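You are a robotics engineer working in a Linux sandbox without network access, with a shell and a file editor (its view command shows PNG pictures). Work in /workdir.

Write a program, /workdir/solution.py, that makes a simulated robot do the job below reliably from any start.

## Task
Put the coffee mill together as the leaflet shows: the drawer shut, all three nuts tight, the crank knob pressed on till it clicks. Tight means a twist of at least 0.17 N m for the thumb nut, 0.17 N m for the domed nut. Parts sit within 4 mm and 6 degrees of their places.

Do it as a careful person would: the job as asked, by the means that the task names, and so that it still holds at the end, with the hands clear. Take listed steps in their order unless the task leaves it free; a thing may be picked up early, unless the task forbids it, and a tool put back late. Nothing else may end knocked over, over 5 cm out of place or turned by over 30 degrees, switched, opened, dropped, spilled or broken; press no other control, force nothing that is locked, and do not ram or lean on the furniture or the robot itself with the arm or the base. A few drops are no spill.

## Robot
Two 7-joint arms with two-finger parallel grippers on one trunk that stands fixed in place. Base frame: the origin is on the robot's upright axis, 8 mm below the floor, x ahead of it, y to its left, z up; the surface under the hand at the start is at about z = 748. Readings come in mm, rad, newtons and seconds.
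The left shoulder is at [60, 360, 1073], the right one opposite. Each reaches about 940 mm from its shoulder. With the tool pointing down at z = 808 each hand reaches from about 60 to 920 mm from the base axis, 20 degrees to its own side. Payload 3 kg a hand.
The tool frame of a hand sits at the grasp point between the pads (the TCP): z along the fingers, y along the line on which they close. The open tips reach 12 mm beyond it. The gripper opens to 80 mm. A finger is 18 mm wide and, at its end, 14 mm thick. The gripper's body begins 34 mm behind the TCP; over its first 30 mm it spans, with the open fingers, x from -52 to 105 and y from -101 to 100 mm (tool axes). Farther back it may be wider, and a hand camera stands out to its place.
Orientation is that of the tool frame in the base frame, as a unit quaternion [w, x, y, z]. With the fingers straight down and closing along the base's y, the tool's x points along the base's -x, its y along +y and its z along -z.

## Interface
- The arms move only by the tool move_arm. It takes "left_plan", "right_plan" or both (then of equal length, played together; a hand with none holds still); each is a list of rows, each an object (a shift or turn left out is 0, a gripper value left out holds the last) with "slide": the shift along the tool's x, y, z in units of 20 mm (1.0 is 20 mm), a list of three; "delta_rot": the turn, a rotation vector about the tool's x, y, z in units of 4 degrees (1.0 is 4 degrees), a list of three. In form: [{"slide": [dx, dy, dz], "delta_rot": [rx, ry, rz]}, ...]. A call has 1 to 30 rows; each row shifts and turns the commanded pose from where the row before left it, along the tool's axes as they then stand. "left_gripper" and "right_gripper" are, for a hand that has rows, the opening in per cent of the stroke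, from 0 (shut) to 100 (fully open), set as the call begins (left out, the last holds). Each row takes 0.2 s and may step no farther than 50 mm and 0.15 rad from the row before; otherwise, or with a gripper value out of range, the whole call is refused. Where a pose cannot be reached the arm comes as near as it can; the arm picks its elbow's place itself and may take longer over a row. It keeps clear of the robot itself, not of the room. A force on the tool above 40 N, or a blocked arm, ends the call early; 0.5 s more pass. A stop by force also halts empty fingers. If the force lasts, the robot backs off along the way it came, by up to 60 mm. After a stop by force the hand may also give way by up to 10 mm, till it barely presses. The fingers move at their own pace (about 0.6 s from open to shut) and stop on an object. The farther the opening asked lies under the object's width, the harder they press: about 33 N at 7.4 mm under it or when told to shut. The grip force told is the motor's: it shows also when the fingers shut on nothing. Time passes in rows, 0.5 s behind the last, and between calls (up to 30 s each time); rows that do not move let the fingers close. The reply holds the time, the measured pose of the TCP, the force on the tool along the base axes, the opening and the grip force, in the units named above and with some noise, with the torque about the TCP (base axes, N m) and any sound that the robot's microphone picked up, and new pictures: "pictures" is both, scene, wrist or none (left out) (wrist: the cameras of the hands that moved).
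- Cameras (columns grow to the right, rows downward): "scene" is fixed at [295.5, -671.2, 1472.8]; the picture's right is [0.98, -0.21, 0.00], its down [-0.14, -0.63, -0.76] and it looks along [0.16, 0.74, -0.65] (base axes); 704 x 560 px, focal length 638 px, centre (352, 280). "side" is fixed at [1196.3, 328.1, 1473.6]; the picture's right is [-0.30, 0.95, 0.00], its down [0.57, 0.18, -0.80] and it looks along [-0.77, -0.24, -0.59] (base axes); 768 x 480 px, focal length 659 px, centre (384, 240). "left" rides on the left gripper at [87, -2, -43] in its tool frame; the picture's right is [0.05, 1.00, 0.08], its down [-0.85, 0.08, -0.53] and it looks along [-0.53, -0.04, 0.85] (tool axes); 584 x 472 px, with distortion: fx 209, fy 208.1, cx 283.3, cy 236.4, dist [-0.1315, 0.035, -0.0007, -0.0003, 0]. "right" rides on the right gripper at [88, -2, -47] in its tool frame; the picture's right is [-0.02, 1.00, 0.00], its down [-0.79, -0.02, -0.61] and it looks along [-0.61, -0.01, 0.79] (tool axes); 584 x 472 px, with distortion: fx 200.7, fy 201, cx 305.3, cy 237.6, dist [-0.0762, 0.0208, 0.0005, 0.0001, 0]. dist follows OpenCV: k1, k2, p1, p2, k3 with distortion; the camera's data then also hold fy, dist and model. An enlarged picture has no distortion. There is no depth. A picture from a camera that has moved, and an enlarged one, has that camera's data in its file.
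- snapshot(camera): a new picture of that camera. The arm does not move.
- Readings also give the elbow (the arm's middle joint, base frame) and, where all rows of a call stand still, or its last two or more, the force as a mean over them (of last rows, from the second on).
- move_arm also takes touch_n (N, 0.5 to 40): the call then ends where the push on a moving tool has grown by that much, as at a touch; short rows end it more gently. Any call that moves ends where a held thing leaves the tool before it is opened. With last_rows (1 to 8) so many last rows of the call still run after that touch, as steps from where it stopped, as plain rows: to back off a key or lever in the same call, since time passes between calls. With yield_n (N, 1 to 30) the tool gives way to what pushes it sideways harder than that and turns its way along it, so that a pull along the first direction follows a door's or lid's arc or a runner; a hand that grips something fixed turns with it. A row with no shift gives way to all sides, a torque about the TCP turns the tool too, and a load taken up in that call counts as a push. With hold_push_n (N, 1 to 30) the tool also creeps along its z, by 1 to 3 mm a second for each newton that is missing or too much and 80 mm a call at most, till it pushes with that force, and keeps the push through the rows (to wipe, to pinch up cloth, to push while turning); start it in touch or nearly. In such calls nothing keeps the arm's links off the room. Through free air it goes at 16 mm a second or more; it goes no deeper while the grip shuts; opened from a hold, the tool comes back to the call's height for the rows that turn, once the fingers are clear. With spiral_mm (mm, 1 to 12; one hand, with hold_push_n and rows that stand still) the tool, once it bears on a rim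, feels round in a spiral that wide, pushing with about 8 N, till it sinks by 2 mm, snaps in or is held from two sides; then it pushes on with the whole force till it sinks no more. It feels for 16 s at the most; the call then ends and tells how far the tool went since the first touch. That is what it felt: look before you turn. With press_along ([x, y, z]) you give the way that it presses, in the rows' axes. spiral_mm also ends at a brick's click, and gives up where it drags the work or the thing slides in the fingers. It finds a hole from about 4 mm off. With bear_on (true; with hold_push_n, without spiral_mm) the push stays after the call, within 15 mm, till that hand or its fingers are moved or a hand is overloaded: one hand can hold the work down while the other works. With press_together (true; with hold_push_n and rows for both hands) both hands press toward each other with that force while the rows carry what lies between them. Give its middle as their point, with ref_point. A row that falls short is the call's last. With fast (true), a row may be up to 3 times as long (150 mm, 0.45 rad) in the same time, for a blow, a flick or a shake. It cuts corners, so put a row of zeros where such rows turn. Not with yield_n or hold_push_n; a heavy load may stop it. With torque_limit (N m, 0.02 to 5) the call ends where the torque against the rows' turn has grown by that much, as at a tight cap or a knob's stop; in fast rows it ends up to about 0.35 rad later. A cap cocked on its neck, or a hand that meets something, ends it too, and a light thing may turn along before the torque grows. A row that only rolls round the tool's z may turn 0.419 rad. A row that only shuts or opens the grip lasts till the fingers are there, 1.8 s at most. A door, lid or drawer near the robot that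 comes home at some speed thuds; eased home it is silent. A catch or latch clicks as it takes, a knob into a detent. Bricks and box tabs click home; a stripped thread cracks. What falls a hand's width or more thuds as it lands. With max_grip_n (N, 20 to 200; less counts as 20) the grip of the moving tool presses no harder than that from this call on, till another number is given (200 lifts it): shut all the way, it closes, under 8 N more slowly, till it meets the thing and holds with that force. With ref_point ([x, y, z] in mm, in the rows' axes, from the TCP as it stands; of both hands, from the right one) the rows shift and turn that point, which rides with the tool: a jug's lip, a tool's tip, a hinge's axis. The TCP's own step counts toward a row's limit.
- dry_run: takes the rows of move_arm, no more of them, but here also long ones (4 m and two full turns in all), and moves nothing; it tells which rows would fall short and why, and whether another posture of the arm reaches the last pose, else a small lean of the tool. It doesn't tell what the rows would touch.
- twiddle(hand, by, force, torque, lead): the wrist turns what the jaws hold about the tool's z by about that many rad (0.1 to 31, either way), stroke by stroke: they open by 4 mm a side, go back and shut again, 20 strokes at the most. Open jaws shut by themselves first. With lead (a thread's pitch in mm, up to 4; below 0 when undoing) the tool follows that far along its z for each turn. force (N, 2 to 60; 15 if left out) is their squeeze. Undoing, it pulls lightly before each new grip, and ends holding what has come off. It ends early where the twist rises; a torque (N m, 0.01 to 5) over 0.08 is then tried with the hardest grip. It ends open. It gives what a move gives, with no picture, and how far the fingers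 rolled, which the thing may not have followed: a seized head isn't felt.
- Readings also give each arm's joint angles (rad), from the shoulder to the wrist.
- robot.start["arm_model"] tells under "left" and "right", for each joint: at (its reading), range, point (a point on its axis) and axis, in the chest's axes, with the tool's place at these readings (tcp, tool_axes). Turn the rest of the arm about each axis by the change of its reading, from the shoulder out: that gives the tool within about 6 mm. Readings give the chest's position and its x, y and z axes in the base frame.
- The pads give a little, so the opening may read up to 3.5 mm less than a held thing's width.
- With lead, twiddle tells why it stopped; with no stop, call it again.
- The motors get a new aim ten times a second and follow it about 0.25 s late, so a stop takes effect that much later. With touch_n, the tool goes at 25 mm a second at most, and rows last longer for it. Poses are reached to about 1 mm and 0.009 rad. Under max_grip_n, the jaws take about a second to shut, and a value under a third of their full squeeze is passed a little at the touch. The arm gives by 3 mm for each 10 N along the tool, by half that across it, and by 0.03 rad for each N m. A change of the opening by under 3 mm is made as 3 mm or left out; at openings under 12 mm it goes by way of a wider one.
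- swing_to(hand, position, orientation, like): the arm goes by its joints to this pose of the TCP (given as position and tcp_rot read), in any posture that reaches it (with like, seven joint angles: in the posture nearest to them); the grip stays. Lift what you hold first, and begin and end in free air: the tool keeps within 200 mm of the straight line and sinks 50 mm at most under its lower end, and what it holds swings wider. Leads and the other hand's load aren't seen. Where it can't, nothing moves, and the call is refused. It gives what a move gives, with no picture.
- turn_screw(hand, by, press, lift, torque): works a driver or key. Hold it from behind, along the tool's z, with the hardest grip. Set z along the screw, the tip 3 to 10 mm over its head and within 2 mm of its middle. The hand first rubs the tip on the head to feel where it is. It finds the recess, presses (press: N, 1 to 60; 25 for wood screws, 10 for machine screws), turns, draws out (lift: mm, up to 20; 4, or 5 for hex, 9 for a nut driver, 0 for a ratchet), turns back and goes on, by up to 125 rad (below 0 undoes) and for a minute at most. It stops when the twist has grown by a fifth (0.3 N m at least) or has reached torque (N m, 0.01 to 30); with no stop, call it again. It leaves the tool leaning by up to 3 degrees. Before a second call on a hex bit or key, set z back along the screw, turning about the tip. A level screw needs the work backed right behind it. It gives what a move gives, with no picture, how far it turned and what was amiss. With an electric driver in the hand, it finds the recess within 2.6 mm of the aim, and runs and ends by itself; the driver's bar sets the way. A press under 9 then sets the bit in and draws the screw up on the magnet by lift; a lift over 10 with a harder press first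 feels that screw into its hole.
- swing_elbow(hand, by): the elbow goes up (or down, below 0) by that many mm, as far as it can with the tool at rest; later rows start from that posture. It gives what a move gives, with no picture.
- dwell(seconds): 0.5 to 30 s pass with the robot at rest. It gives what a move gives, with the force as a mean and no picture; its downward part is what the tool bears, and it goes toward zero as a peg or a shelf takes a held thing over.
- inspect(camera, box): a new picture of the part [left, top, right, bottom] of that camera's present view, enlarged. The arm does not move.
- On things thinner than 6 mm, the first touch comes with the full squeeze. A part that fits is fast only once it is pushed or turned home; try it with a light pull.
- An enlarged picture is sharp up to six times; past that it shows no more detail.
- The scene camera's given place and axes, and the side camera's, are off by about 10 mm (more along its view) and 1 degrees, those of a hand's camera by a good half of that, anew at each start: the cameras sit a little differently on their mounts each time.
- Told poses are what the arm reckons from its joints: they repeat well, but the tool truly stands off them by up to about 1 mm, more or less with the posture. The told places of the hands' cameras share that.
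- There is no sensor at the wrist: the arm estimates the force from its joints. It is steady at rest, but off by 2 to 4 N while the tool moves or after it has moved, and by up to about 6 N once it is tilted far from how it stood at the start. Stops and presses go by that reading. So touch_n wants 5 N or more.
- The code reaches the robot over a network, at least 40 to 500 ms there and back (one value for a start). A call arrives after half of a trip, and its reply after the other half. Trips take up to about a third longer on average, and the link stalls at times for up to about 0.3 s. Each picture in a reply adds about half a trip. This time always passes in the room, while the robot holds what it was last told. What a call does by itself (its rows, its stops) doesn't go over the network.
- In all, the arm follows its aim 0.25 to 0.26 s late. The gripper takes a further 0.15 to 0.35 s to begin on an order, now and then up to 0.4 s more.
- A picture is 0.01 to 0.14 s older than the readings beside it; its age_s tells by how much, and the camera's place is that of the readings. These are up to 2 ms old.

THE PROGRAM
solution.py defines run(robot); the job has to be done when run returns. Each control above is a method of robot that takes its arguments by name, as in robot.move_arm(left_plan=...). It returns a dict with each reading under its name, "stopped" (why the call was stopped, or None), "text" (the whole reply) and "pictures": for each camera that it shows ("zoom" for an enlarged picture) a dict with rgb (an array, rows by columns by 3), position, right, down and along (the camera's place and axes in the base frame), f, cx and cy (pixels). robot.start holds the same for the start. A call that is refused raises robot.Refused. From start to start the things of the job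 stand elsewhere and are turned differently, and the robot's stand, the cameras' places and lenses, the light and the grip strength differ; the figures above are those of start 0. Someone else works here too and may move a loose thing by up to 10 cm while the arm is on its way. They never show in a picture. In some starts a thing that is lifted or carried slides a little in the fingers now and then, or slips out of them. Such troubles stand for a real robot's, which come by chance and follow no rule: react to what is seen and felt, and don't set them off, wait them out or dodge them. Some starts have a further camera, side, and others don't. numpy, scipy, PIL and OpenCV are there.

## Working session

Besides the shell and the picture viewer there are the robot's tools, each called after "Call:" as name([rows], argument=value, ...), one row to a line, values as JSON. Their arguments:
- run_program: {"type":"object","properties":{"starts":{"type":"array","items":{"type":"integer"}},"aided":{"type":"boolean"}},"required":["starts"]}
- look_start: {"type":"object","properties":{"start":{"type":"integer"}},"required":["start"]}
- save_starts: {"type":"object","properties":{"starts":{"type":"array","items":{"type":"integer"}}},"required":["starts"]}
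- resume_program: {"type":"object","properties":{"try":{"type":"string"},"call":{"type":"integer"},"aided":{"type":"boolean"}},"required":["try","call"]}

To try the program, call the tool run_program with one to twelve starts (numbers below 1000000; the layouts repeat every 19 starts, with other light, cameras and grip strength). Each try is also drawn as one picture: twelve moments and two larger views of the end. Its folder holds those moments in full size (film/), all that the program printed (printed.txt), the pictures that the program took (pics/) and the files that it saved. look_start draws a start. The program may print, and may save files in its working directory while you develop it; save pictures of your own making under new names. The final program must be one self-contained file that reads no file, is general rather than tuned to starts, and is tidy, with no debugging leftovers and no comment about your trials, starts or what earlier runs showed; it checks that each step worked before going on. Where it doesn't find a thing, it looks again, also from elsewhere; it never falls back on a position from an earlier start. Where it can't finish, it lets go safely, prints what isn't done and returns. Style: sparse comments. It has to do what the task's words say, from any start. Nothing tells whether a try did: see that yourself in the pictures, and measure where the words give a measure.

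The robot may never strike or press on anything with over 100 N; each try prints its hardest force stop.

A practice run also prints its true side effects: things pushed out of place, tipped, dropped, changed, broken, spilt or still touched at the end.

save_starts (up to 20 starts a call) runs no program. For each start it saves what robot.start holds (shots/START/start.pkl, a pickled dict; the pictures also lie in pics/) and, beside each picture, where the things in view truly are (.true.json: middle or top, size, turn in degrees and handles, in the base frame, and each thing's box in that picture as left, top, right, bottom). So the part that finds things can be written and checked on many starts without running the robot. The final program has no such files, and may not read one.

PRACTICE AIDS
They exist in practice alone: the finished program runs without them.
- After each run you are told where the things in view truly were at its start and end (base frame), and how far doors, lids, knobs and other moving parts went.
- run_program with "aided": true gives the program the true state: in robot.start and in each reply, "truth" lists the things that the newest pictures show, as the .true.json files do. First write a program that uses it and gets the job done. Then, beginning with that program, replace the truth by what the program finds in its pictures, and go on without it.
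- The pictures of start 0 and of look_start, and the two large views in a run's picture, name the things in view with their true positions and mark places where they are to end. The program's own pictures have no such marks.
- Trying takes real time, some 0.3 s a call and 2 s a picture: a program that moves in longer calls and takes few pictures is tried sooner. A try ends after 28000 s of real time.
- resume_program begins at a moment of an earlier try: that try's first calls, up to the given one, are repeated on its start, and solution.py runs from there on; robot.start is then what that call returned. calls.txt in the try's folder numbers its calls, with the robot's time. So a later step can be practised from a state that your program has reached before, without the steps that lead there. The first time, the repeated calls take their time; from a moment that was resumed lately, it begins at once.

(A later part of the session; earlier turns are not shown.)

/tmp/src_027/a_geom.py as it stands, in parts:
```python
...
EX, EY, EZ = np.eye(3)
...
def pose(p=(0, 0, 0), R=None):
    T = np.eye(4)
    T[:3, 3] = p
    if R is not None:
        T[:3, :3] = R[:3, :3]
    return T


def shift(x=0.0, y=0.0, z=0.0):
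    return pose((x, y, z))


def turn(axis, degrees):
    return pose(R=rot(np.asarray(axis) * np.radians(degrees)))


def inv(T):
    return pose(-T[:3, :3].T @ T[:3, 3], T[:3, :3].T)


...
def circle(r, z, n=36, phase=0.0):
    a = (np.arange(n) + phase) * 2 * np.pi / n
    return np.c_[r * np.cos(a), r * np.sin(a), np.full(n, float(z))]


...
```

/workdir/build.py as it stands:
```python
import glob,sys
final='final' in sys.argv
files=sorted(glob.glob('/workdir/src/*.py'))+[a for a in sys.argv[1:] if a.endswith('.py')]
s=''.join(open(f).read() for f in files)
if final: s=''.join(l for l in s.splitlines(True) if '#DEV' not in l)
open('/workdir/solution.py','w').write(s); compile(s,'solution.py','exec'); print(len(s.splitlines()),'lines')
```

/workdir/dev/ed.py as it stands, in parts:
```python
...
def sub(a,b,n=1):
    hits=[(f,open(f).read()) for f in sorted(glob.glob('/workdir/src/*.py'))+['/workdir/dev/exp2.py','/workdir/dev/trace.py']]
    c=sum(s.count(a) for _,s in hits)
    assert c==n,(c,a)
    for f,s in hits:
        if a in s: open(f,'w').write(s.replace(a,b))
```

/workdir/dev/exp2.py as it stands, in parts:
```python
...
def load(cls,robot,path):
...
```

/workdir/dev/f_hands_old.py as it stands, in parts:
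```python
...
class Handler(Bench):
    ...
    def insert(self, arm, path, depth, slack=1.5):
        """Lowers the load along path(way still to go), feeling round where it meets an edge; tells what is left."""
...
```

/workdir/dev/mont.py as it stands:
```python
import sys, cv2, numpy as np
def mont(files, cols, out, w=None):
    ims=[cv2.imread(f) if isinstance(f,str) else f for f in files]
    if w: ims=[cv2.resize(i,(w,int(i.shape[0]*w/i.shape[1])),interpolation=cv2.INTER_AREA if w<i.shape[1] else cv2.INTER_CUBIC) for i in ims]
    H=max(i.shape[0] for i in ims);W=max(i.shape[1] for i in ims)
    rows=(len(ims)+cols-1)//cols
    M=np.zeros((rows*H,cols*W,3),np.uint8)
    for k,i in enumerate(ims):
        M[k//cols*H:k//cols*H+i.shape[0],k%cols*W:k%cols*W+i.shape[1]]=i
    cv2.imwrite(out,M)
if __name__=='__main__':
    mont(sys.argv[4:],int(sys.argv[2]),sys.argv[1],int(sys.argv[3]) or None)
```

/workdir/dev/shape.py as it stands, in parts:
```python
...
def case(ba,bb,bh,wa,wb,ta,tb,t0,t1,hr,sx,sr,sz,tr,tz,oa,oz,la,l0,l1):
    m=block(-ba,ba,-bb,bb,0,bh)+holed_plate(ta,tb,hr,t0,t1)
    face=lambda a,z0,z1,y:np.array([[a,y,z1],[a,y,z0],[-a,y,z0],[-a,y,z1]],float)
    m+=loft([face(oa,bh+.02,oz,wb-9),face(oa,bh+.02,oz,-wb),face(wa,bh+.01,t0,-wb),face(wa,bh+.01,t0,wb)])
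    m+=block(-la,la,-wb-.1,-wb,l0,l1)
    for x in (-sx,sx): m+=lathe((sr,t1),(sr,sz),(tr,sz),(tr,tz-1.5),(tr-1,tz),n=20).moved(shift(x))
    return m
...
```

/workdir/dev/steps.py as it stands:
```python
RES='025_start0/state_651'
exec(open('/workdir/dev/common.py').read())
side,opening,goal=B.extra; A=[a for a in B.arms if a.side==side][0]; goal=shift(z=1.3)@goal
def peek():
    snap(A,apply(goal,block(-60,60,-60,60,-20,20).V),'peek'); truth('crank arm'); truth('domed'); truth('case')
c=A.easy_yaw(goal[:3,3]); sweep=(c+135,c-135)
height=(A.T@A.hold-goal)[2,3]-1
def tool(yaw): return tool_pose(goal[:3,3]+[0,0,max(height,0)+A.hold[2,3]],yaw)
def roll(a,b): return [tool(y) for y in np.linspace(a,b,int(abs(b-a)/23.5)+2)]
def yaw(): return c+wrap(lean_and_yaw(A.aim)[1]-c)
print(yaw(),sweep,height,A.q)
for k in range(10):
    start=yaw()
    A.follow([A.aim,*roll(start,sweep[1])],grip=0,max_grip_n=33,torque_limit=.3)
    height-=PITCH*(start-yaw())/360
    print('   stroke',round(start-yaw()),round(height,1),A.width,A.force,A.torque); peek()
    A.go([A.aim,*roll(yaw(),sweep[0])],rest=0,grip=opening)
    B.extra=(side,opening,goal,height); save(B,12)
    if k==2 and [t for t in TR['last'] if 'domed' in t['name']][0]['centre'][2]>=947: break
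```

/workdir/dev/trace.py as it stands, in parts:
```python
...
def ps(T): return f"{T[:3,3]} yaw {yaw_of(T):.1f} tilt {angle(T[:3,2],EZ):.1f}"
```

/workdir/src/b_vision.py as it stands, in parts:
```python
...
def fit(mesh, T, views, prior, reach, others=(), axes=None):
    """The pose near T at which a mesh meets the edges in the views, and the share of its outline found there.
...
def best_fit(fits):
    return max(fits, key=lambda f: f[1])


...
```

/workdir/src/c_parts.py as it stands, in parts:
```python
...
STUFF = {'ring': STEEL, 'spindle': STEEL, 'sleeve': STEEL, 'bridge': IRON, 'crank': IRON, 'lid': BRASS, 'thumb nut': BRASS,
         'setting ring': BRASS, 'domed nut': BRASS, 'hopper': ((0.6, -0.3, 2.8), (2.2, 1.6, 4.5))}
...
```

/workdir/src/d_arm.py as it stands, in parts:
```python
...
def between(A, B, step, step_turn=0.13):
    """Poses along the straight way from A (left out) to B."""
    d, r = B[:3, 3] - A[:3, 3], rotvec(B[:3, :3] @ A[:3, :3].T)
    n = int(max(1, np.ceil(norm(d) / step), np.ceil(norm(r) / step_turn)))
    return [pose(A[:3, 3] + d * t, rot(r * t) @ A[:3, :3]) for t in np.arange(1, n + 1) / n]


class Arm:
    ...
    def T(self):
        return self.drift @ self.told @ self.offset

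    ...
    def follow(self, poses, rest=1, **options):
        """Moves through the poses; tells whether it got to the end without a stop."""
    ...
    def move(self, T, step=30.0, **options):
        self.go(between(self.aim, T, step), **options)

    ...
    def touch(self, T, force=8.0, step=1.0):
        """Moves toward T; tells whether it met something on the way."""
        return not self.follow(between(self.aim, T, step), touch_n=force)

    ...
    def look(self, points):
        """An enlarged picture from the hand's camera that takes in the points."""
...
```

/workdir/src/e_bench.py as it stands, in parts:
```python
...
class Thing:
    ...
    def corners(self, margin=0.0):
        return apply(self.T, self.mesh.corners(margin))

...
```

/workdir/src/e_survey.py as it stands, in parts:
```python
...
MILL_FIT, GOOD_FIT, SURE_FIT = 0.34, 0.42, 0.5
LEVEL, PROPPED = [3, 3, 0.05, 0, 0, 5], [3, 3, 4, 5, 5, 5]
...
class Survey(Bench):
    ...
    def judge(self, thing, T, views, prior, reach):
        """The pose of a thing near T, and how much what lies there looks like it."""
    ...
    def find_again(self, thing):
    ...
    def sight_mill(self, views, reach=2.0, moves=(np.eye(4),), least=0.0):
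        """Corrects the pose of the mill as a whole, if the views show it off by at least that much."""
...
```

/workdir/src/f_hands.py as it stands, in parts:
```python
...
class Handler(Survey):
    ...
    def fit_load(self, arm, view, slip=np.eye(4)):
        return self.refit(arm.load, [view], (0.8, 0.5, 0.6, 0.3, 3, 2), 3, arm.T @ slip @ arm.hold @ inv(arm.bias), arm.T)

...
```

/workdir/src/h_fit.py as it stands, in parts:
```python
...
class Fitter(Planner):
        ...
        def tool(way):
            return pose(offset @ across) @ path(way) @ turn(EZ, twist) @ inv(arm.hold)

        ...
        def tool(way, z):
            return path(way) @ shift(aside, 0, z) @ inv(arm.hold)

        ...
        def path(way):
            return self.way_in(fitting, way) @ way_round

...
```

```bash
cd /workdir && cat src/g_site.py dev/trace.py dev/exp2.py dev/lg.sh dev/fits.py dev/ed.py dev/config.py
```

```text
# ---------------------------------------------------------------- making room

def pushing(way):
    """The tool's pose on the case as its shut fingers push the drawer, with that far still to go."""
    return shift(0, -CASE_FRONT - 27.6 - way, CASE_FLOOR + 23.8) @ turn(EZ, -90) @ turn(EY, 39) @ DOWN @ shift(-7, 0, -11)


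class Planner(Handler):
    def pushers(self, site, cloud):
        """The arms that can push the drawer shut."""
        tools = [shift(z=z) @ site @ self.sized(pushing(way)) for way, z in ((80, 30), (72, 0), (0, 0))]
        arms = [arm for arm in self.arms if all(arm.strain(T) < np.inf and self.reaches(arm, T)
                                                and self.room(arm, T, 0, cloud) > 6 for T in tools)]
        return sorted(arms, key=lambda arm: arm.strain(tools[1]) + arm.miss(tools[0])[0] / 300)

    def post(self, site, bearing, out=0.0):
        """The tool's pose where its shut fingers stand in the crank's way."""
        return pose(site[:3, 3]) @ turn(EZ, bearing) @ self.sized(shift(88 + out, 0, 184)) @ turn(EY, 45) @ DOWN @ turn(EZ, 180)

    def teams(self, site, crank_yaw):
        """Ways for one arm to turn the domed nut while the other stops the crank, as (cost, arm, the other's bearing)."""
        nut = apply(site, [0, 0, 200 * self.scale])
        for arm in self.arms:
            other = self.other(arm)
            for aside in (0, -15, 15, -30, 30, -45):
                bearing = other.bearing(nut) + 180 + aside * other.sign
                tools = [(arm, tool_pose(nut + z * EZ, bearing + yaw)) for z, yaw in ((0, -45), (0, 45), (90, 0))]
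                tools += [(other, self.post(site, bearing, out)) for out in (0, 70)]
                cost = sum(a.strain(T) for a, T in tools) / 3 + abs(aside + 10) / 20
                if cost < np.inf and abs(wrap(bearing - crank_yaw)) > 25 and all(a.posture(T) is not None for a, T in tools):
                    yield cost, arm, bearing

    def boxed_in(self, thing, site, grown=True):
        count = max(k for k, f in enumerate(LEAFLET) if f.kind == thing.kind) if grown else 0
        return not any(self.holds(thing, thing.T, cloud=self.grown(site, count)))

    def suits(self, site):
        return (self.pushers(site, self.cloud(*self.mill(), *self.loose())) and any(self.teams(site, yaw_of(site)))
                and all(any(self.places(self.part(f.kind), f, site, self.grown(site, k))) for k, f in enumerate(LEAFLET))
                and (site is self.case.T or self.case_hold(site)))

    def case_hold(self, site):
        """The best hold in which the case can be slid to the site."""
        cloud = self.cloud(self.case, *(t for t in self.loose() if t.kind != 'spindle'))
        holds = []
        for hold in self.holds(self.case, self.case.T, cloud=cloud):
            tools = [T @ hold.grip.G for T in between(self.case.T, site, 30, 0.25)]
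            cost = hold.cost + max(map(hold.arm.strain, tools))
            if cost < np.inf and all(self.room(hold.arm, T, hold.opening, cloud) > 14 and self.reaches(hold.arm, T) for T in tools):
                holds.append(hold._replace(cost=cost))
        return min(holds, key=lambda hold: hold.cost, default=None)

    def choose_site(self):
        """The pose of the case in which the mill can be built with the least shifting about."""
        things = [t for t in self.things if t is not self.case]
        clouds = [t.cloud()[::len(t.cloud()) // (600 if t.kind == 'leaflet' else 120) + 1] for t in things]
        points, owner = np.vstack(clouds), np.repeat(np.arange(len(things)), list(map(len, clouds)))
        kinds = np.array([t.kind for t in things])
        stuck = [t for t in self.loose() if self.boxed_in(t, self.case.T, False)]
        movable = [t in self.loose() and t not in stuck for t in things]
        bother = np.where(movable, 1.0 + 8 * (kinds == 'spindle') + (kinds == 'drawer'), 100.0)
        shoulders = np.array([arm.shoulder[:2] for arm in self.arms])
        in_reach = np.array([norm(shoulders - t.middle[:2], axis=1) < 800 for t in things])
        direct = [hold for hold in self.picks(self.part('drawer')) if hold.grip.exact]
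        entry, sites = self.sized(short_of(LEAFLET[0], 110)), []
        for x, y, yaw in np.mgrid[-160:161:20, -160:161:20, -165:166:15].reshape(3, -1).T:
            site = shift(x, y) @ self.case.T @ turn(EZ, yaw) if x or y or yaw else self.case.T
            spans = norm(shoulders - site[:2, 3], axis=1)
            swept, before = self.claimed(site, points, 13)
            moved = ~in_reach[:, spans < 750].any(1) & movable
            moved[owner[swept | before & (kinds[owner] != 'drawer')]] = True
            moved[kinds == 'drawer'] |= all(hold.arm.strain(site @ entry @ hold.grip.G) == np.inf for hold in direct)
            cost = bother[moved].sum() + ((spans.min() - 540) / 170) ** 8
            cost += (site is not self.case.T) * (1.2 + np.hypot(x, y) / 150 + abs(yaw) / 150)
            if cost < 100 and (x == y == 0 or cv2.pointPolygonTest(self.ground, site[:2, 3], True) > 80):
                sites.append((cost, site))
        for cost, site in sorted(sites, key=lambda s: s[0]):
            if not any(self.boxed_in(t, site) for t in stuck) and self.suits(site):
                print('site', round(cost, 1), ps(site), 'from', ps(self.case.T))  #DEV
                return site
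        raise Trouble('found no room to build the mill in')

    def make_room(self):
        """Puts aside what is in the way or could not be reached later, and slides the case to its site."""
        self.goal = site = self.choose_site()
        hold = site is not self.case.T and self.case_hold(site)
        for thing in sorted(self.loose(), key=lambda t: -t.middle[2]):
            if self.in_the_way(thing, thing.cloud(), 11).any() or self.boxed_in(thing, site):
                self.put_aside(thing, self.uncover(thing))
        if hold:
            arm = hold.arm
            self.unload()
            self.take(self.case, hold, 9)
            arm.go([shift(z=9) @ T @ inv(arm.hold) for T in between(self.case.T, site, 7, 0.06)])
            self.set_down(hold._replace(T=site))
            lags = [site @ hold.grip.G @ turn(EZ, yaw) @ inv(hold.grip.G) for yaw in (0, -6, 6, -12, 12)]
            arm.move(shift(z=110) @ arm.aim, 15)
            self.sight_mill([arm.look(self.case.corners(20))], 5, [inv(site) @ T for T in lags])
            if not self.case.near(site):
                raise Trouble('the case is not yet where it was to go')
        self.goal, self.roomy = None, True


import pickle, os, time
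TR = dict(n=0, truth={}, pics=[], draw=True)
np.set_printoptions(precision=2, suppress=True, linewidth=200)
def draw(view, solids, others=(), gam=0.6, cols=((255, 0, 0), (0, 200, 0), (255, 0, 255), (0, 0, 255)), im=None):
    if im is None: im = np.ascontiguousarray((255 * (view.rgb[..., ::-1] / 255.) ** gam).astype(np.uint8))
    for i, (m, T) in enumerate(solids):
        P, _ = outline(m, T, view, list(others) + view.blockers, spacing=4, most=2000)
        for u in view.project(apply(T, P)): cv2.circle(im, tuple((u * 16).round().astype(int)), 9, cols[i % len(cols)], -1, cv2.LINE_AA, 4)
    return im
def trace_fit(mesh, T0, T, views, others, q):
    if not TR['draw']: return
    os.makedirs('fit', exist_ok=True)
    for v in views[-1:]:
        im = np.ascontiguousarray(draw(v, [(mesh, T)], others)[::-1, ::-1]); TR['n'] += 1
        cv2.putText(im, f"{TR['n']} q{q:.2f} {T[:3,3]-T0[:3,3]} {np.degrees(rotvec(T[:3,:3]@T0[:3,:3].T))}", (4, 16), 0, .5, (0, 0, 255), 1, cv2.LINE_AA)
        cv2.imwrite(f"fit/{getattr(TR.get('robot'),'n',0):04d}_{TR['n']%100:02d}.jpg", im)
def now(): return f"t={TR.get('t',0):.0f} n={getattr(TR.get('robot'),'n',0)}"
def trace_reply(arm, r):
    TR['t'] = r['t']
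    extra = [l for l in r['text'].split('\n') if l and not l.startswith(('left_', 'right_', 'chest', 't:', 'truth', 'stops so far', 'left joints allow', 'right joints allow')) and 'changed by as much as was asked' not in l]
    if extra: print('   >', r['t'], arm.side, ' | '.join(extra)[:400])
def trace_picture(arm, r):
    for t in r.get('truth') or []: TR['truth'].setdefault(t['name'], []).append(t)
    TR['last'] = r.get('truth')
def ps(T): return f"{T[:3,3]} yaw {yaw_of(T):.1f} tilt {angle(T[:3,2],EZ):.1f}"

import traceback, json, io
class Counted:
    def __init__(s,r,n=0): s.r=r; s.n=n; s.start=r.start; s.Refused=r.Refused; TR['robot']=s
    def __getattr__(s,k):
        f=getattr(s.r,k)
        def g(**a):
            s.n+=1; return f(**a)
        return g
def save(B,tag=''):
    ix=lambda t: None if t is None else B.things.index(t)
    if isinstance(tag,tuple): tag=(tag[0],ix(tag[1]))
    pickle.dump(dict(things=[(t.kind,None if t.kind in B.meshes else (t.mesh.V,t.mesh.F),t.T,t.seated) for t in B.things],table=B.table,scale=B.scale,ground=B.ground,roomy=B.roomy,
      arms=[dict(drift=a.drift,offset=a.offset,mount=a.mount,hold=a.hold,bias=a.bias,lens=a.lens,bracket=a.bracket,load=ix(a.load),grip=a.load and [g is a.grip for g in B.grips[a.load.kind]].index(True)) for a in B.arms],
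      middle=B.middle,model=B.robot.start['arm_model'],n=B.robot.n,tag=tag),open(f'state_{B.robot.n}.pkl','wb'))
    print('== saved',B.robot.n,tag,now())
def load(cls,robot,path):
    S=pickle.load(open(path,'rb')); robot.start['arm_model']=S['model']; robot.n=S['n']
    robot.start['pictures']={k:a['lens'] for k,a in zip(('left','right'),S['arms'])}
    B=cls(robot); B.table=S['table']; B.set_scale(S['scale']); B.ground=S['ground']; B.roomy=S.get('roomy',True); B.middle=S['middle']
    for k,m,T,se in S['things']:
        t=Thing(k,B.meshes[k] if m is None else Mesh(*m),T); t.seated=se; B.things.append(t)
    B.case=B.part('case')
    for a,d in zip(B.arms,S['arms']):
        a.__dict__.update(d); a.aim=a.T
        if a.load is not None: a.load=B.things[a.load]; a.grip=B.grips[a.load.kind][a.grip]
    return B,S['tag']
NAME={'case':'mill case','drawer':'grounds drawer','ring':'burr ring','spindle':'burr spindle','hopper':'bean hopper','bridge':'bridge bar','lid':'half lid','sleeve':'spacer sleeve','crank':'crank arm','knob':'crank knob'}
def true(k,B=None,thing=None):
    L=[t for t in TR.get('last') or [] if t['name']==NAME.get(k,k)]
    if not L: return ''
    if thing is None: return f"T:{k[:3]} yaw {L[0]['yaw']:.0f}"
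    t=min(L,key=lambda t:norm(t['centre']-thing.middle)); return f"T: d{t['centre']-thing.middle} yaw {wrap(t['yaw']-yaw_of(B.case.T)):.0f} tilt {t['tilt']}"
def on_trouble(B,e):
    tb=traceback.extract_tb(e.__traceback__); print('!! TROUBLE',now(),'>'.join(f.name for f in tb[1:]))
    TR['troubles']=TR.get('troubles',0)+1
    if TR['troubles']>=TR.get('most',6): raise SystemError('too many troubles')
def run(robot):
    global print
    import builtins; LOG=open('log.txt','w'); print=lambda *a: builtins.print(*a,file=LOG,flush=True)
    robot=Counted(robot); C={}; exec(open('/workdir/dev/config.py').read(),C); TR['most']=C.get('MOST',6); TR['draw']=C.get('DRAW',True)
    try:
        if robot.start['t']>0: B,tag=load(Job,robot,'/workdir/runs/'+C['RES']+'.pkl')
        else:
            B=Job(robot); TR['draw']=False; B.insist(B.survey); tag='survey'; save(B,tag); TR['draw']=C.get('DRAW',True)
        if tag=='survey': B.insist(B.make_room); tag=(14,None); save(B,tag)
        undone=LEAFLET[14-tag[0]:C.get('UPTO',14)]
        if tag[1] is not None:
            real=B.mount
            def once(f): B.mount=real; return B.things[tag[1]]
            B.mount=once
        if C.get('EXEC'): exec(open('/workdir/dev/steps.py').read(),{**globals(),**locals()})
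        else: B.assemble(undone); B.withdraw(); print('DONE',now())
    except (Exception) as e: print('FAILED',now(),traceback.format_exc()[-900:])
#!/bin/bash
# lg.sh run start [from-pattern] [n]
grep -v "^    else\|^ find\|^calib\|^   case?\|^  see .* 0\.[5-9][0-9]* [-0-9.]*$" /workdir/runs/$1_start$2/log.txt | sed '/^FAILED/,$d' | awk -v p="${3:-}" '$0~p{f=1} f' | sed 's/; the commanded pose is now the measured one//; s/np.float64//g; s/   */  /g' | cut -c1-200 | head -${4:-60}
import sys,glob,os
sys.path.insert(0,'/workdir/dev'); from mont import mont
# fits.py cols width run_start:call,call ...
fs=[]
for a in sys.argv[3:]:
    d,ns=a.split(':'); r,s=d.split('_')
    for n in ns.split(','):
        n,_,k=n.partition('/'); L=sorted(glob.glob(f'/workdir/runs/{r}_start{s}/fit/{int(n):04d}_*'),key=os.path.getmtime); fs.append(L[int(k or 0)])
mont(fs,int(sys.argv[1]),'/workdir/v/a.png',int(sys.argv[2]))
import glob
def sub(a,b,n=1):
    hits=[(f,open(f).read()) for f in sorted(glob.glob('/workdir/src/*.py'))+['/workdir/dev/exp2.py','/workdir/dev/trace.py']]
    c=sum(s.count(a) for _,s in hits)
    assert c==n,(c,a)
    for f,s in hits:
        if a in s: open(f,'w').write(s.replace(a,b))
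UPTO=14; MOST=4
```

```bash
cd /workdir && dev/lg.sh 029 1 "saved 428" 40; python3 dev/fits.py 3 520 029_1:446,447,457,469,470,483
```

```text
== saved 428 (7, None) t=688 n=428
take lid right 1.0 lean 0 open 14 t=688 n=428
  width 11.5 11.6 26.1 z 0.4
  > 709.4 left left hand out of reach, approached as far as the arm can: row 1
  elbow left -113 -17 [-0.27 -0.77 -0.06  2.57 -0.04  1.34 -0.31] ((1.2933496778052318), (0.5251208174152623))
  inhand [-0.54  0.41 -0.  ] yaw -0.0 tilt 1.2 0.73 11.5 vs grip [-0.98  0.46  0.22] yaw 0.1 tilt 1.2
  mill [ 0.16 -0.45  0.43] yaw -0.1 tilt 0.0 0.68
  mill [ 0.12 -0.47  1.76] yaw -0.1 tilt 0.0 0.62
  inhand [ 0.3  -0.36 -0.8 ] yaw -0.3 tilt 1.8 0.72 11.5 vs grip [0.15 0.04 0.07] yaw 0.3 tilt 0.7
  down to -0.98 [0.68 0.06] [ 0.1 -1.  5.1] t=725 n=451
  mill [-1.  0.42  1.89] yaw 0.0 tilt 0.0 0.46
  over lid [ -0.4  0.22 126.14] yaw 0.1 tilt 0.5 [0.58, 0.57] T: d[ 0.02  0.98 -1.73] yaw 0 tilt 0
 mounted lid [2.57 0.45 0.47] t=731 n=457
== saved 457 (6, None) t=731 n=457
take lid right 1.1 lean 0 open 14 t=731 n=457
  width 11.5 11.6 26.0 z -0.6
  inhand [-0.49 -0.49  0.15] yaw 0.2 tilt 0.3 0.72 11.5 vs grip [ 0.67  0.3  -0.04] yaw -0.3 tilt 0.6
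  mill [2.72 3.09 0.16] yaw 1.7 tilt 0.0 0.27
the mill is not where it was; trying again
!! TROUBLE t=754 n=470 mount>put_on>line_up>sight_mill
  > 765.5 right right hand out of reach, approached as far as the arm can: row 1
  elbow right -167 -34 [-0.15 -0.77  0.12  2.56  0.09  1.34 -0.09] ((2.2116981612944824), (0.4287603524180163))
  mill [-6.19  1.35 -0.02] yaw 1.5 tilt 0.0 0.28
the mill is not where it was; trying again
!! TROUBLE t=770 n=483 recover>find_again>sight_mill
```

View /workdir/v/a.png

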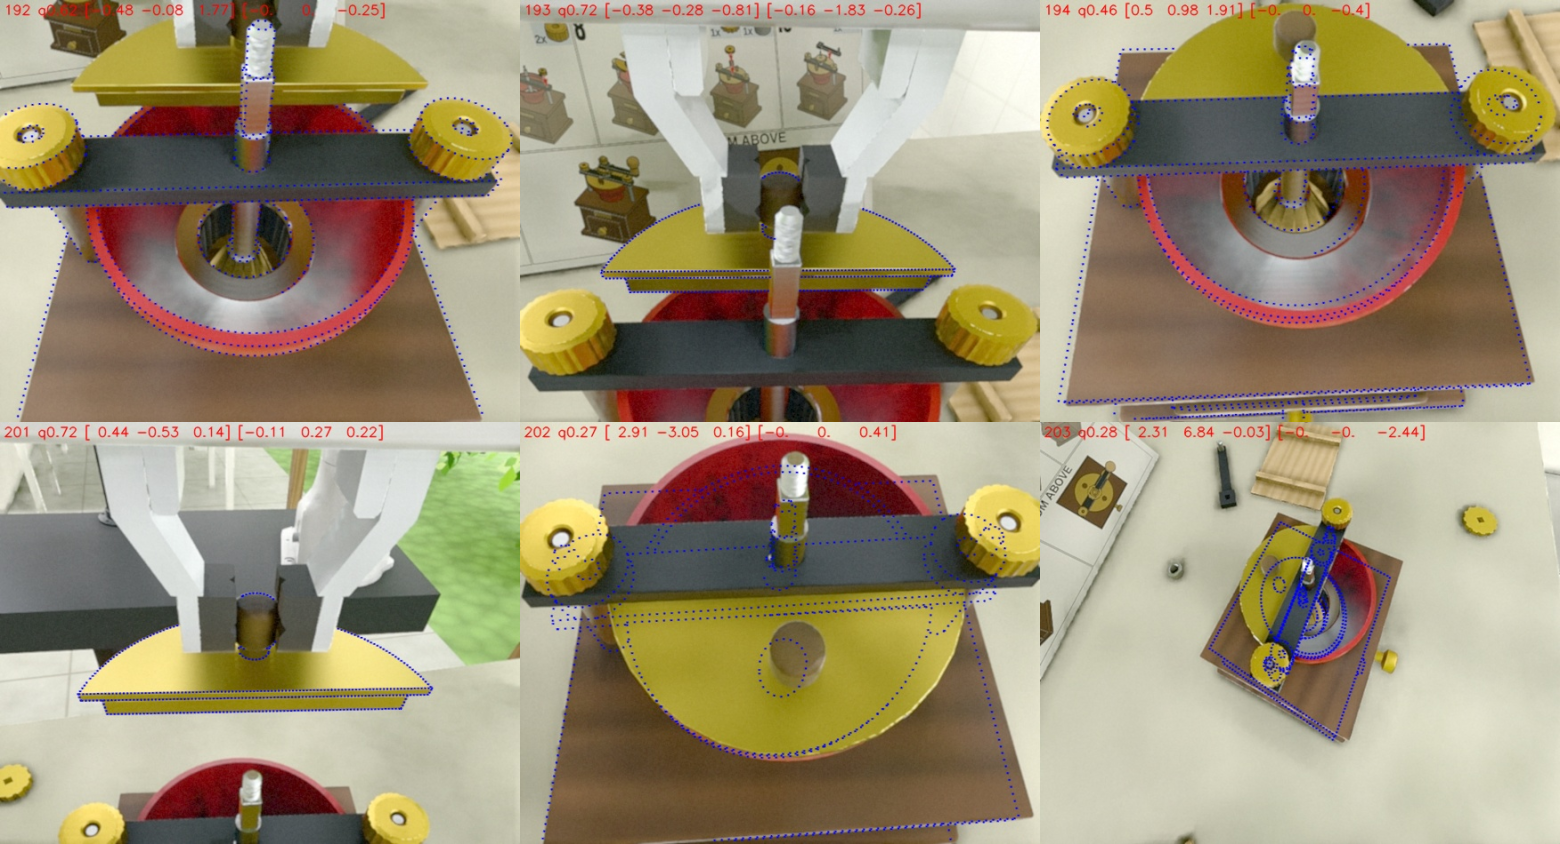

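```bash
cd /workdir && python3 -c "
import pickle,glob,numpy as np
for f in sorted(glob.glob('runs/029_start1/state_*.pkl'),key=lambda f:int(f.split('_')[-1][:-4])):
    S=pickle.load(open(f,'rb')); T=S['things'][0][2]; print(f, np.linalg.svd(T[:3,:3])[1]-1, T[2,3]-S['table'])
"; cat dev/off.py | head -80
```

```text
runs/029_start1/state_69.pkl [ 2.22044605e-16  0.00000000e+00 -1.11022302e-16] 0.0
runs/029_start1/state_87.pkl [ 2.22044605e-16  0.00000000e+00 -1.11022302e-16] 0.0
runs/029_start1/state_115.pkl [-1.11022302e-16 -4.44089210e-16 -5.55111512e-16] -0.04105165308897085
runs/029_start1/state_127.pkl [-4.44089210e-15 -4.66293670e-15 -5.10702591e-15] 8.232737548041769e-05
runs/029_start1/state_169.pkl [-8.64863736e-14 -1.19793064e-13 -1.69420034e-13] -0.07543193609444643
runs/029_start1/state_195.pkl [-2.33402186e-12 -3.23274740e-12 -4.57789362e-12] -0.16041279527610186
runs/029_start1/state_223.pkl [-6.30144825e-11 -8.72850681e-11 -1.23604682e-10] 0.10962639384399608
runs/029_start1/state_301.pkl [-1.70138792e-09 -2.35669551e-09 -3.33733108e-09] 0.15674078985523465
runs/029_start1/state_328.pkl [-4.59374681e-08 -6.36307811e-08 -9.01079371e-08] 0.19820920917277363
runs/029_start1/state_366.pkl [-1.24031090e-06 -1.71802967e-06 -2.43291145e-06] -0.15301146732372217
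runs/029_start1/state_393.pkl [-3.34878542e-05 -4.63857650e-05 -6.56865316e-05] -0.011293759114096247
runs/029_start1/state_428.pkl [-0.00090378 -0.00125166 -0.00177202] 0.2189346406336199
runs/029_start1/state_457.pkl [-0.02411747 -0.03325064 -0.04675855] 4.330841522013088
import glob,pickle,sys
for f in sorted(glob.glob('/workdir/src/*.py'))+['/workdir/dev/trace.py','/workdir/dev/exp2.py']: exec(compile(open(f).read(),f,'exec'))
TR['draw']=False
sys.path.insert(0,'/workdir/dev')
from mont import mont
class Fake:
    Refused=KeyError
    def __init__(s,n): s.start=pickle.load(open(f'/workdir/shots/{n}/start.pkl','rb'))
import json
def pic(f):
    d=json.load(open(f.rsplit('.',1)[0]+'.json')); d['rgb']=cv2.imread(f.rsplit('.',1)[0]+'.png')[...,::-1].copy(); return d
M0=pickle.load(open('/workdir/dev/case0.pkl','rb'))[2]
def shapefit(build,par,T,views,reaches,free=None,pprior=(1,1,.01,.01,.01,1),sprior=1.5,vprior=.1,others=()):
    names=[n for n in par if free is None or n in free]; ns=len(names); nv=len(views)
    x=np.zeros(6+ns+3*nv); prior=np.r_[pprior,[sprior]*ns,[vprior]*3*nv]; T0=[v.T for v in views]
    def state(x):
        p=dict(par)
        for n,d in zip(names,x[6:]): p[n]=par[n]+d
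        for i,v in enumerate(views): v.T=pose(x[6+ns+3*i:9+ns+3*i])@T0[i]
        return p,nudge(T,x[:6])
    for reach in reaches:
        p,Tn=state(x); ms=[Match(build(**p),Tn,v,[*others,*v.blockers],reach) for v in views]
        def place(x):
            p,Tn=state(x); V=build(**p).V
            return [a.across(a.view.project(apply(Tn,V[a.source[0][:,0]]*(1-a.source[1])+V[a.source[0][:,1]]*a.source[1]))) for a in ms]
        x=settle(ms,place,x,prior,[reach/2,reach/3.5])
    q=[round(float(a.pull(b,1.2)[1].mean()),2) for a,b in zip(ms,place(x))]
    p,Tn=state(x); print({k:round(float(v),2) for k,v in p.items()},ps(Tn),q)
    return p,Tn
def show(views,solids,cols=3,w=520,others=()): mont([np.ascontiguousarray(draw(v,solids,others)[::-1,::-1]) for v in views],cols,'/workdir/v/a.png',w)
def survey(s):
    d=sorted(glob.glob(f'/workdir/runs/*_start{s}/survey.pkl'))[-1]; LOG,TRU,start=pickle.load(open(d,'rb'))
    fs=sorted(glob.glob(d.replace('survey.pkl','pics/*zoom.png'))); assert len(fs)==len(LOG)
    class R: pass
    r=R(); r.start=start
    T={(t['name'],tuple(t['centre'])):t for l in TRU.values() for t in l}
    return r,[(*l,pic(f)) for l,f in zip(LOG,fs)],list(T.values())
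ALL=[*range(19),25]

KIND={'mill case':'case','grounds drawer':'drawer','burr ring':'ring','burr spindle':'spindle','bean hopper':'hopper','bridge bar':'bridge','half lid':'lid','spacer sleeve':'sleeve','crank arm':'crank','crank knob':'knob','parts rest':'rest','spindle holder':'holder'}
def truths(s,TRU):
    import layouts
    out=[]
    for t in TRU+sum((layouts.things(k) for k in (s,s%19,s%19+19)),[]):
        k='leaflet' if 'leaf' in t['name'] else KIND.get(t['name'],t['name'])
        if not any(o['kind']==k and norm(np.subtract(o['centre'],t['centre'])[:2])<12 for o in out): out.append({**t,'kind':k})
    return out
def staged(s,cls=None,cal=True):
    r,L,TRU=survey(s); B=(cls or Survey)(r); AR={a.side:a for a in B.arms}
    if cal:
        T,sc,E=pickle.load(open(f'/workdir/dev/cal_{s}.pkl','rb')); B.set_scale(sc); B.case=Thing('case',B.meshes['case'],T); B.things=[B.case]; B.table=T[2,3]
        for a,e in zip(B.arms,E): a.drift,a.offset,a.mount=e
    V=[(l[0],AR[l[1]],AR[l[1]].view(l[4],l[2],l[3])) for l in L]; S=[v for v in V if v[0]=='scan']
    return B,V,[(S[k][1],[v[2] for v in S[k:k+6]]) for k in range(0,len(S),6)],truths(s,TRU)
def world(s,cls):
    r=Fake(s); B=cls(r)
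    T,sc,E=pickle.load(open(f'/workdir/dev/cal_{s}.pkl','rb')); B.set_scale(sc); B.table=T[2,3]
    B.things=[Thing(k,B.meshes[k] if m is None else Mesh(*m),T) for k,m,T in pickle.load(open(f'/workdir/dev/world_{s}.pkl','rb'))]; B.case=B.things[0]
    return B
def topview(B,title='',k=.36,extra=()):
    im=np.full((int(780*k),int(1250*k),3),255,np.uint8); px=lambda P:np.c_[(730-P[:,1])*k,(1000-P[:,0])*k].astype(np.int32)
    for a in B.arms:
        for r in (400,700): cv2.circle(im,tuple(px(a.shoulder[None])[0].tolist()),int(r*k),(230,230,230))
    for t in B.things:
        cv2.polylines(im,[cv2.convexHull(px(apply(t.T,t.mesh.V)))],True,(0,0,0)); cv2.putText(im,t.kind[:2],tuple((px(t.middle[None])[0]+[-7,3]).tolist()),0,.35,(255,0,0))
    cv2.polylines(im,[px(apply(B.case.T,oblong(-48,48,-195,-66,0)))],True,(0,0,255))
    for P,c in extra: cv2.polylines(im,[px(P)],True,c)
    cv2.putText(im,title,(5,16),0,.5,(0,0,200),1); cv2.rectangle(im,(0,0),im.shape[1::-1],0)
    return im
def state(path,cls=None):
    s=int(path.split('start')[1].split('/')[0]); r=Fake(s%19); B,tag=load(cls or Job,Counted(r),'/workdir/runs/'+path+'.pkl'); B.dir='/workdir/runs/'+path.split('/')[0]
    calls=[int(l.split()[0]) for l in open(B.dir+'/calls.txt') if 'inspect' in l]; B.pics=dict(zip(calls,sorted(glob.glob(B.dir+'/pics/*zoom.png'))))
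    return B
def viewat(B,n,side,width):
    a=B.arms[side=='right']; p=pic(B.pics[n]); return a.view(p,camera_pose(p)@inv(a.bracket),width)
```

```bash
cd /workdir && cat > /tmp/e.py <<'E'
import sys; sys.path.insert(0,'/workdir/dev')
from ed import sub
sub('''def inv(T):
    return pose(-T[:3, :3].T @ T[:3, 3], T[:3, :3].T)


''','')
sub("norm = np.linalg.norm\n","inv, norm = np.linalg.inv, np.linalg.norm\n")
E
python3 /tmp/e.py; dev/lg.sh 029 8 "take drawer" 48 | tail -36; python3 dev/fits.py 3 520 029_8:144,160,163,169,172
```

```text
  inhand [ 0.42 -0.78  0.8 ] yaw 0.7 tilt 0.3 0.52 3.4 vs grip [ 0.92  0.54 -1.25] yaw -0.9 tilt 0.1
  mill [ 2.57  0.97 -0.17] yaw 0.4 tilt 0.0 0.32
the mill is not where it was; trying again
!! TROUBLE t=263 n=144 mount>put_on>line_up>sight_mill
  mill [ 0.83 -1.17 -0.03] yaw 0.4 tilt 0.0 0.68
site 1.0 [631.8  63.72 731.22] yaw -21.9 tilt 0.0 from [631.8  63.72 731.22] yaw -21.9 tilt 0.0
  inhand [ 0.01 -0.39 -0.09] yaw -0.0 tilt 0.1 0.52 3.4 vs grip [ 1.29  0.46 -1.32] yaw -0.9 tilt 0.0
  mill [ 0.32  1.21 -0.14] yaw 0.3 tilt 0.0 0.52
  mill [ 0.16  0.17 -0.09] yaw -0.2 tilt 0.0 0.47
  inhand [-0.09  0.24  0.65] yaw -0.1 tilt 0.5 0.52 3.4 vs grip [ 0.73  0.15 -2.18] yaw -0.7 tilt 0.4
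  mill [-0.34 -0.46 -0.07] yaw -0.1 tilt 0.0 0.56
  drawer in -2.3 [-0.5 -0.1  1. ]
  inhand [-0.23  0.83 -0.55] yaw 0.5 tilt 1.7 0.52 3.4 vs grip [ 1.5  0.53 -2.34] yaw -1.1 tilt 1.8
  mill [ 0.05 -0.53  0.  ] yaw -0.2 tilt 0.0 0.55
  drawer in -3.8 [ 0.8 -1.2 -0.3]
  inhand [-0.  0.89 -0.47] yaw -0.3 tilt 1.2 0.52 3.4 vs grip [ 1.23  0.24 -2.34] yaw -0.7 tilt 2.9
  mill [-0.2  -0.82 -0.21] yaw 0.0 tilt 0.0 0.6
  drawer in -1.8 [ 0.2 -0.5  0.6]
  inhand [-0.4  0.46 -0.25] yaw 0.4 tilt 1.1 0.53 3.4 vs grip [ 1.8  0.63 -2.67] yaw -1.0 tilt 4.1
the drawer did not go in; trying again
!! TROUBLE t=326 n=189 mount>put_on
  inhand [-0.05 -1.72 -0.85] yaw -0.2 tilt 2.9 0.53 3.4 vs grip [ 1.64  0.69 -0.75] yaw -0.9 tilt 1.4
  mill [-0.23  0.21 -0.07] yaw 0.2 tilt 0.0 0.52
  mill [ 0.05 -0.12  0.02] yaw -0.2 tilt 0.0 0.44
  inhand [0.28 0.04 0.09] yaw 0.2 tilt 0.2 0.53 3.4 vs grip [ 1.61  0.39 -0.87] yaw -1.1 tilt 1.4
  mill [-0.23 -0.91 -0.06] yaw -0.0 tilt 0.0 0.58
  drawer in -2.1 [-1.  -1.7  3.3]
  inhand [-0.07  1.04 -0.72] yaw 0.0 tilt 1.6 0.51 3.4 vs grip [ 1.82  0.34 -0.8 ] yaw -1.1 tilt 2.8
  mill [ 0.13 -0.6  -0.15] yaw -0.2 tilt 0.0 0.57
  drawer in -2.5 [ 0.5 -1.8 -0.5]
  inhand [ 0.15  1.06 -0.12] yaw 0.2 tilt 1.8 0.5 3.4 vs grip [ 2.11  0.26 -1.27] yaw -1.2 tilt 4.5
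  mill [-0.4  -0.65  0.14] yaw 0.1 tilt 0.0 0.55
  drawer in -2.1 [-1.1 -1.  1.1]
  inhand [ 0.22  2.85 -2.28] yaw -0.9 tilt 2.9 0.58 3.1 vs grip [ 1.11 -0.09  0.42] yaw -0.3 tilt 7.3
the drawer did not go in; trying again
!! TROUBLE t=369 n=224 mount>put_on
```

View /workdir/v/a.png

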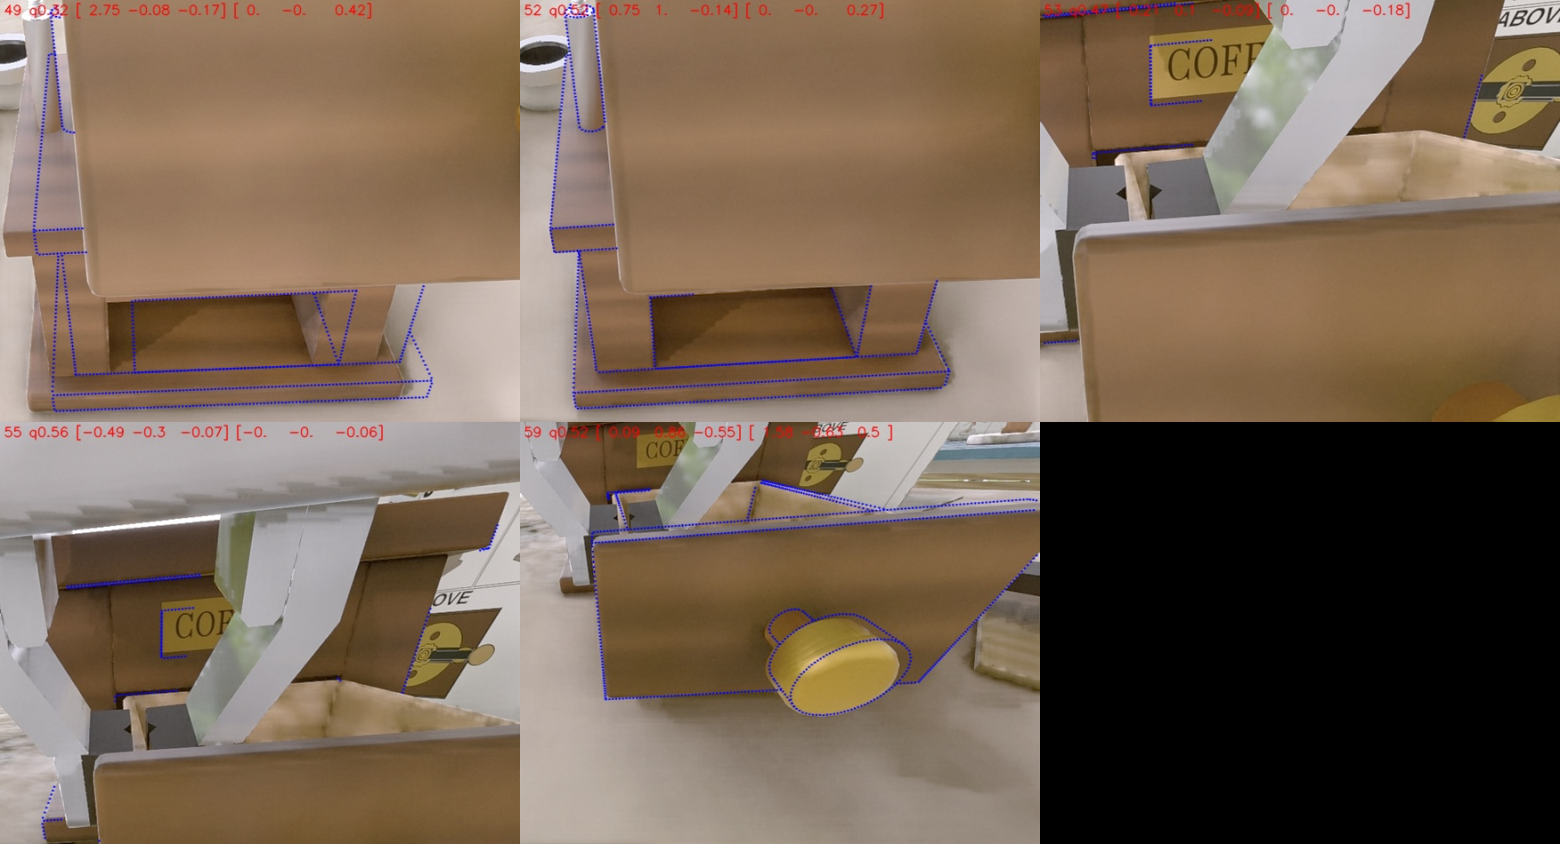

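```bash
cd /workdir && dev/lg.sh 029 8 "^site" 30 | head -26; sed -n '164,170p' runs/029_start8/calls.txt | cut -c1-260; grep -n "touch\|push" runs/029_start8/log.txt | head -5
```

```text
site 4.7 [632.52  65.48 731.08] yaw -38.1 tilt 0.0 from [712.52  65.48 731.08] yaw 96.9 tilt 0.0
carry thumb nut to [ 456.  -104.  731.08] yaw 75.0 tilt 0.0
take thumb nut right 4.3 lean 15 open 14 t=122 n=70
  width 22.4 22.3 43.7 z 0.9
  bias [-0.04  0.07  0.02] yaw -0.6 tilt 0.2
  inhand [-0.62 -0.1  -0.43] yaw 0.1 tilt 0.4 0.61 22.4 vs grip [ 0.91 -0.37 -0.26] yaw -0.3 tilt 0.4
  set down [-0.65 -0.54  0.76] yaw 0.1 tilt 0.3
take case right 4.3 lean 0 open 14 t=165 n=89
  > 167.5 left left hand out of reach, approached as far as the arm can: row 1
  elbow left -116 -38 [-0.01 -0.78 -0.13  2.57 -0.09  1.34 -0.09] ((1.147080404398756), (0.4131639514332787))
  width 41.5 41.9 43.8 z 1.0
  set down [1.12 0.64 8.35] yaw 0.8 tilt 0.5
  mill [8.17 0.85 0.17] yaw 15.9 tilt 0.0 0.37
the case is not yet where it was to go; trying again
!! TROUBLE t=205 n=109 make_room
site 2.0 [639.48  61.11 731.25] yaw -22.2 tilt 0.0 from [639.48  61.11 731.25] yaw -22.2 tilt 0.0
carry thumb nut to [ 552.  -164.  731.08] yaw 60.0 tilt 0.0
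take thumb nut right 1.0 lean 0 open 14 t=210 n=112
  width 22.4 22.3 44.6 z 1.0
  bias [-0.21 -0.01  0.14] yaw 0.5 tilt 0.3
  inhand [ 0.06 -0.56 -0.53] yaw -0.5 tilt 0.3 0.61 22.4 vs grip [ 0.27 -0.72  0.68] yaw 0.8 tilt 0.4
  set down [ 0.71 -0.48  0.19] yaw -0.1 tilt 0.2
== saved 130 (14, None) t=243 n=130
take drawer right 2.9 lean 15 open 14 t=243 n=130
  width 3.4 3.6 44.3 z 0.4
  inhand [ 0.42 -0.78  0.8 ] yaw 0.7 tilt 0.3 0.52 3.4 vs grip [ 0.92  0.54 -1.25] yaw -0.9 tilt 0.1
164 296.2 s inspect
165 298.2 s move_arm
166 299.4 s move_arm
167 300.5 s move_arm
168 302.7 s move_arm
169 303.0 s inspect
170 304.4 s move_arm
```

```bash
cd /workdir && cat > /tmp/e.py <<'E'
import sys; sys.path.insert(0,'/workdir/dev')
from ed import sub
sub('''        for aside in (0.0, 1.3, -1.3):
''','''        for aside, z in ((0.0, -0.5), (1.2, -1.2), (-1.2, -1.2)):
''')
sub('''            arm.follow(between(arm.aim, tool(depth + 3.5, -1.3), 1.5) + [tool(depth - way, -1) for way in np.arange(-3, 12, 1.5)],
                       touch_n=8)
''','''            arm.move(tool(depth + 3.5, z), 1.5)
            arm.touch(tool(depth - 11, z), 8, 1.5)
''')
sub('''            lags = [site @ hold.grip.G @ turn(EZ, yaw) @ inv(hold.grip.G) for yaw in (0, -6, 6, -12, 12)]
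            arm.move(shift(z=110) @ arm.aim, 15)
            self.sight_mill([arm.look(self.case.corners(20))], 5, [inv(site) @ T for T in lags])
''','''            self.find_again(self.case)
''')
sub('''        print('  mill', ps(inv(self.case.T) @ T), round(quality, 2))  #DEV
''','''        if quality < SURE_FIT and reach > 2:
            moves = [shift(x, y) @ turn(EZ, yaw) for x, y, _ in circle(6, 0, 6) for yaw in (-3, 3)]
            T, quality = clearly_better(best_fit(fit(mesh, self.case.T @ move, views, prior, reach) for move in moves), (T, quality))
        print('  mill', ps(inv(self.case.T) @ T), round(quality, 2))  #DEV
''')
sub('''    return max(fits, key=lambda f: f[1])
''','''    return max(fits, key=lambda f: f[1])


def clearly_better(new, old):
    return new if new[1] > old[1] + 0.07 else old
''')
sub('''            best = best_fit(self.judge(thing, start, views, prior, 4) for start, prior in
                            ((reverse, LEVEL), (thing.T, PROPPED), (shift(z=4) @ thing.T, PROPPED)))
            print('    else', ps(best[0]), round(best[1], 2))  #DEV
            T, quality = best if best[1] > quality + 0.08 else (T, quality)
''','''            starts = (reverse, LEVEL), (thing.T, PROPPED), (shift(z=4) @ thing.T, PROPPED)
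            T, quality = clearly_better(best_fit(self.judge(thing, P, views, prior, 4) for P, prior in starts), (T, quality))
''')
sub('''            best = best_fit(self.fit_load(arm, view, slip) for slip in slips)
            T, quality = best if best[1] > quality + 0.05 else (T, quality)
''','''            T, quality = clearly_better(best_fit(self.fit_load(arm, view, slip) for slip in slips), (T, quality))
''')
sub("        if quality < GOOD_FIT or rival > 0:","        if quality < (GOOD_FIT if thing.kind in STUFF else MILL_FIT) or rival > 0:")
E
python3 /tmp/e.py; python3 build.py dev/trace.py dev/exp2.py; echo "UPTO=14; MOST=5" > dev/config.py
```

```text
2242 lines
```

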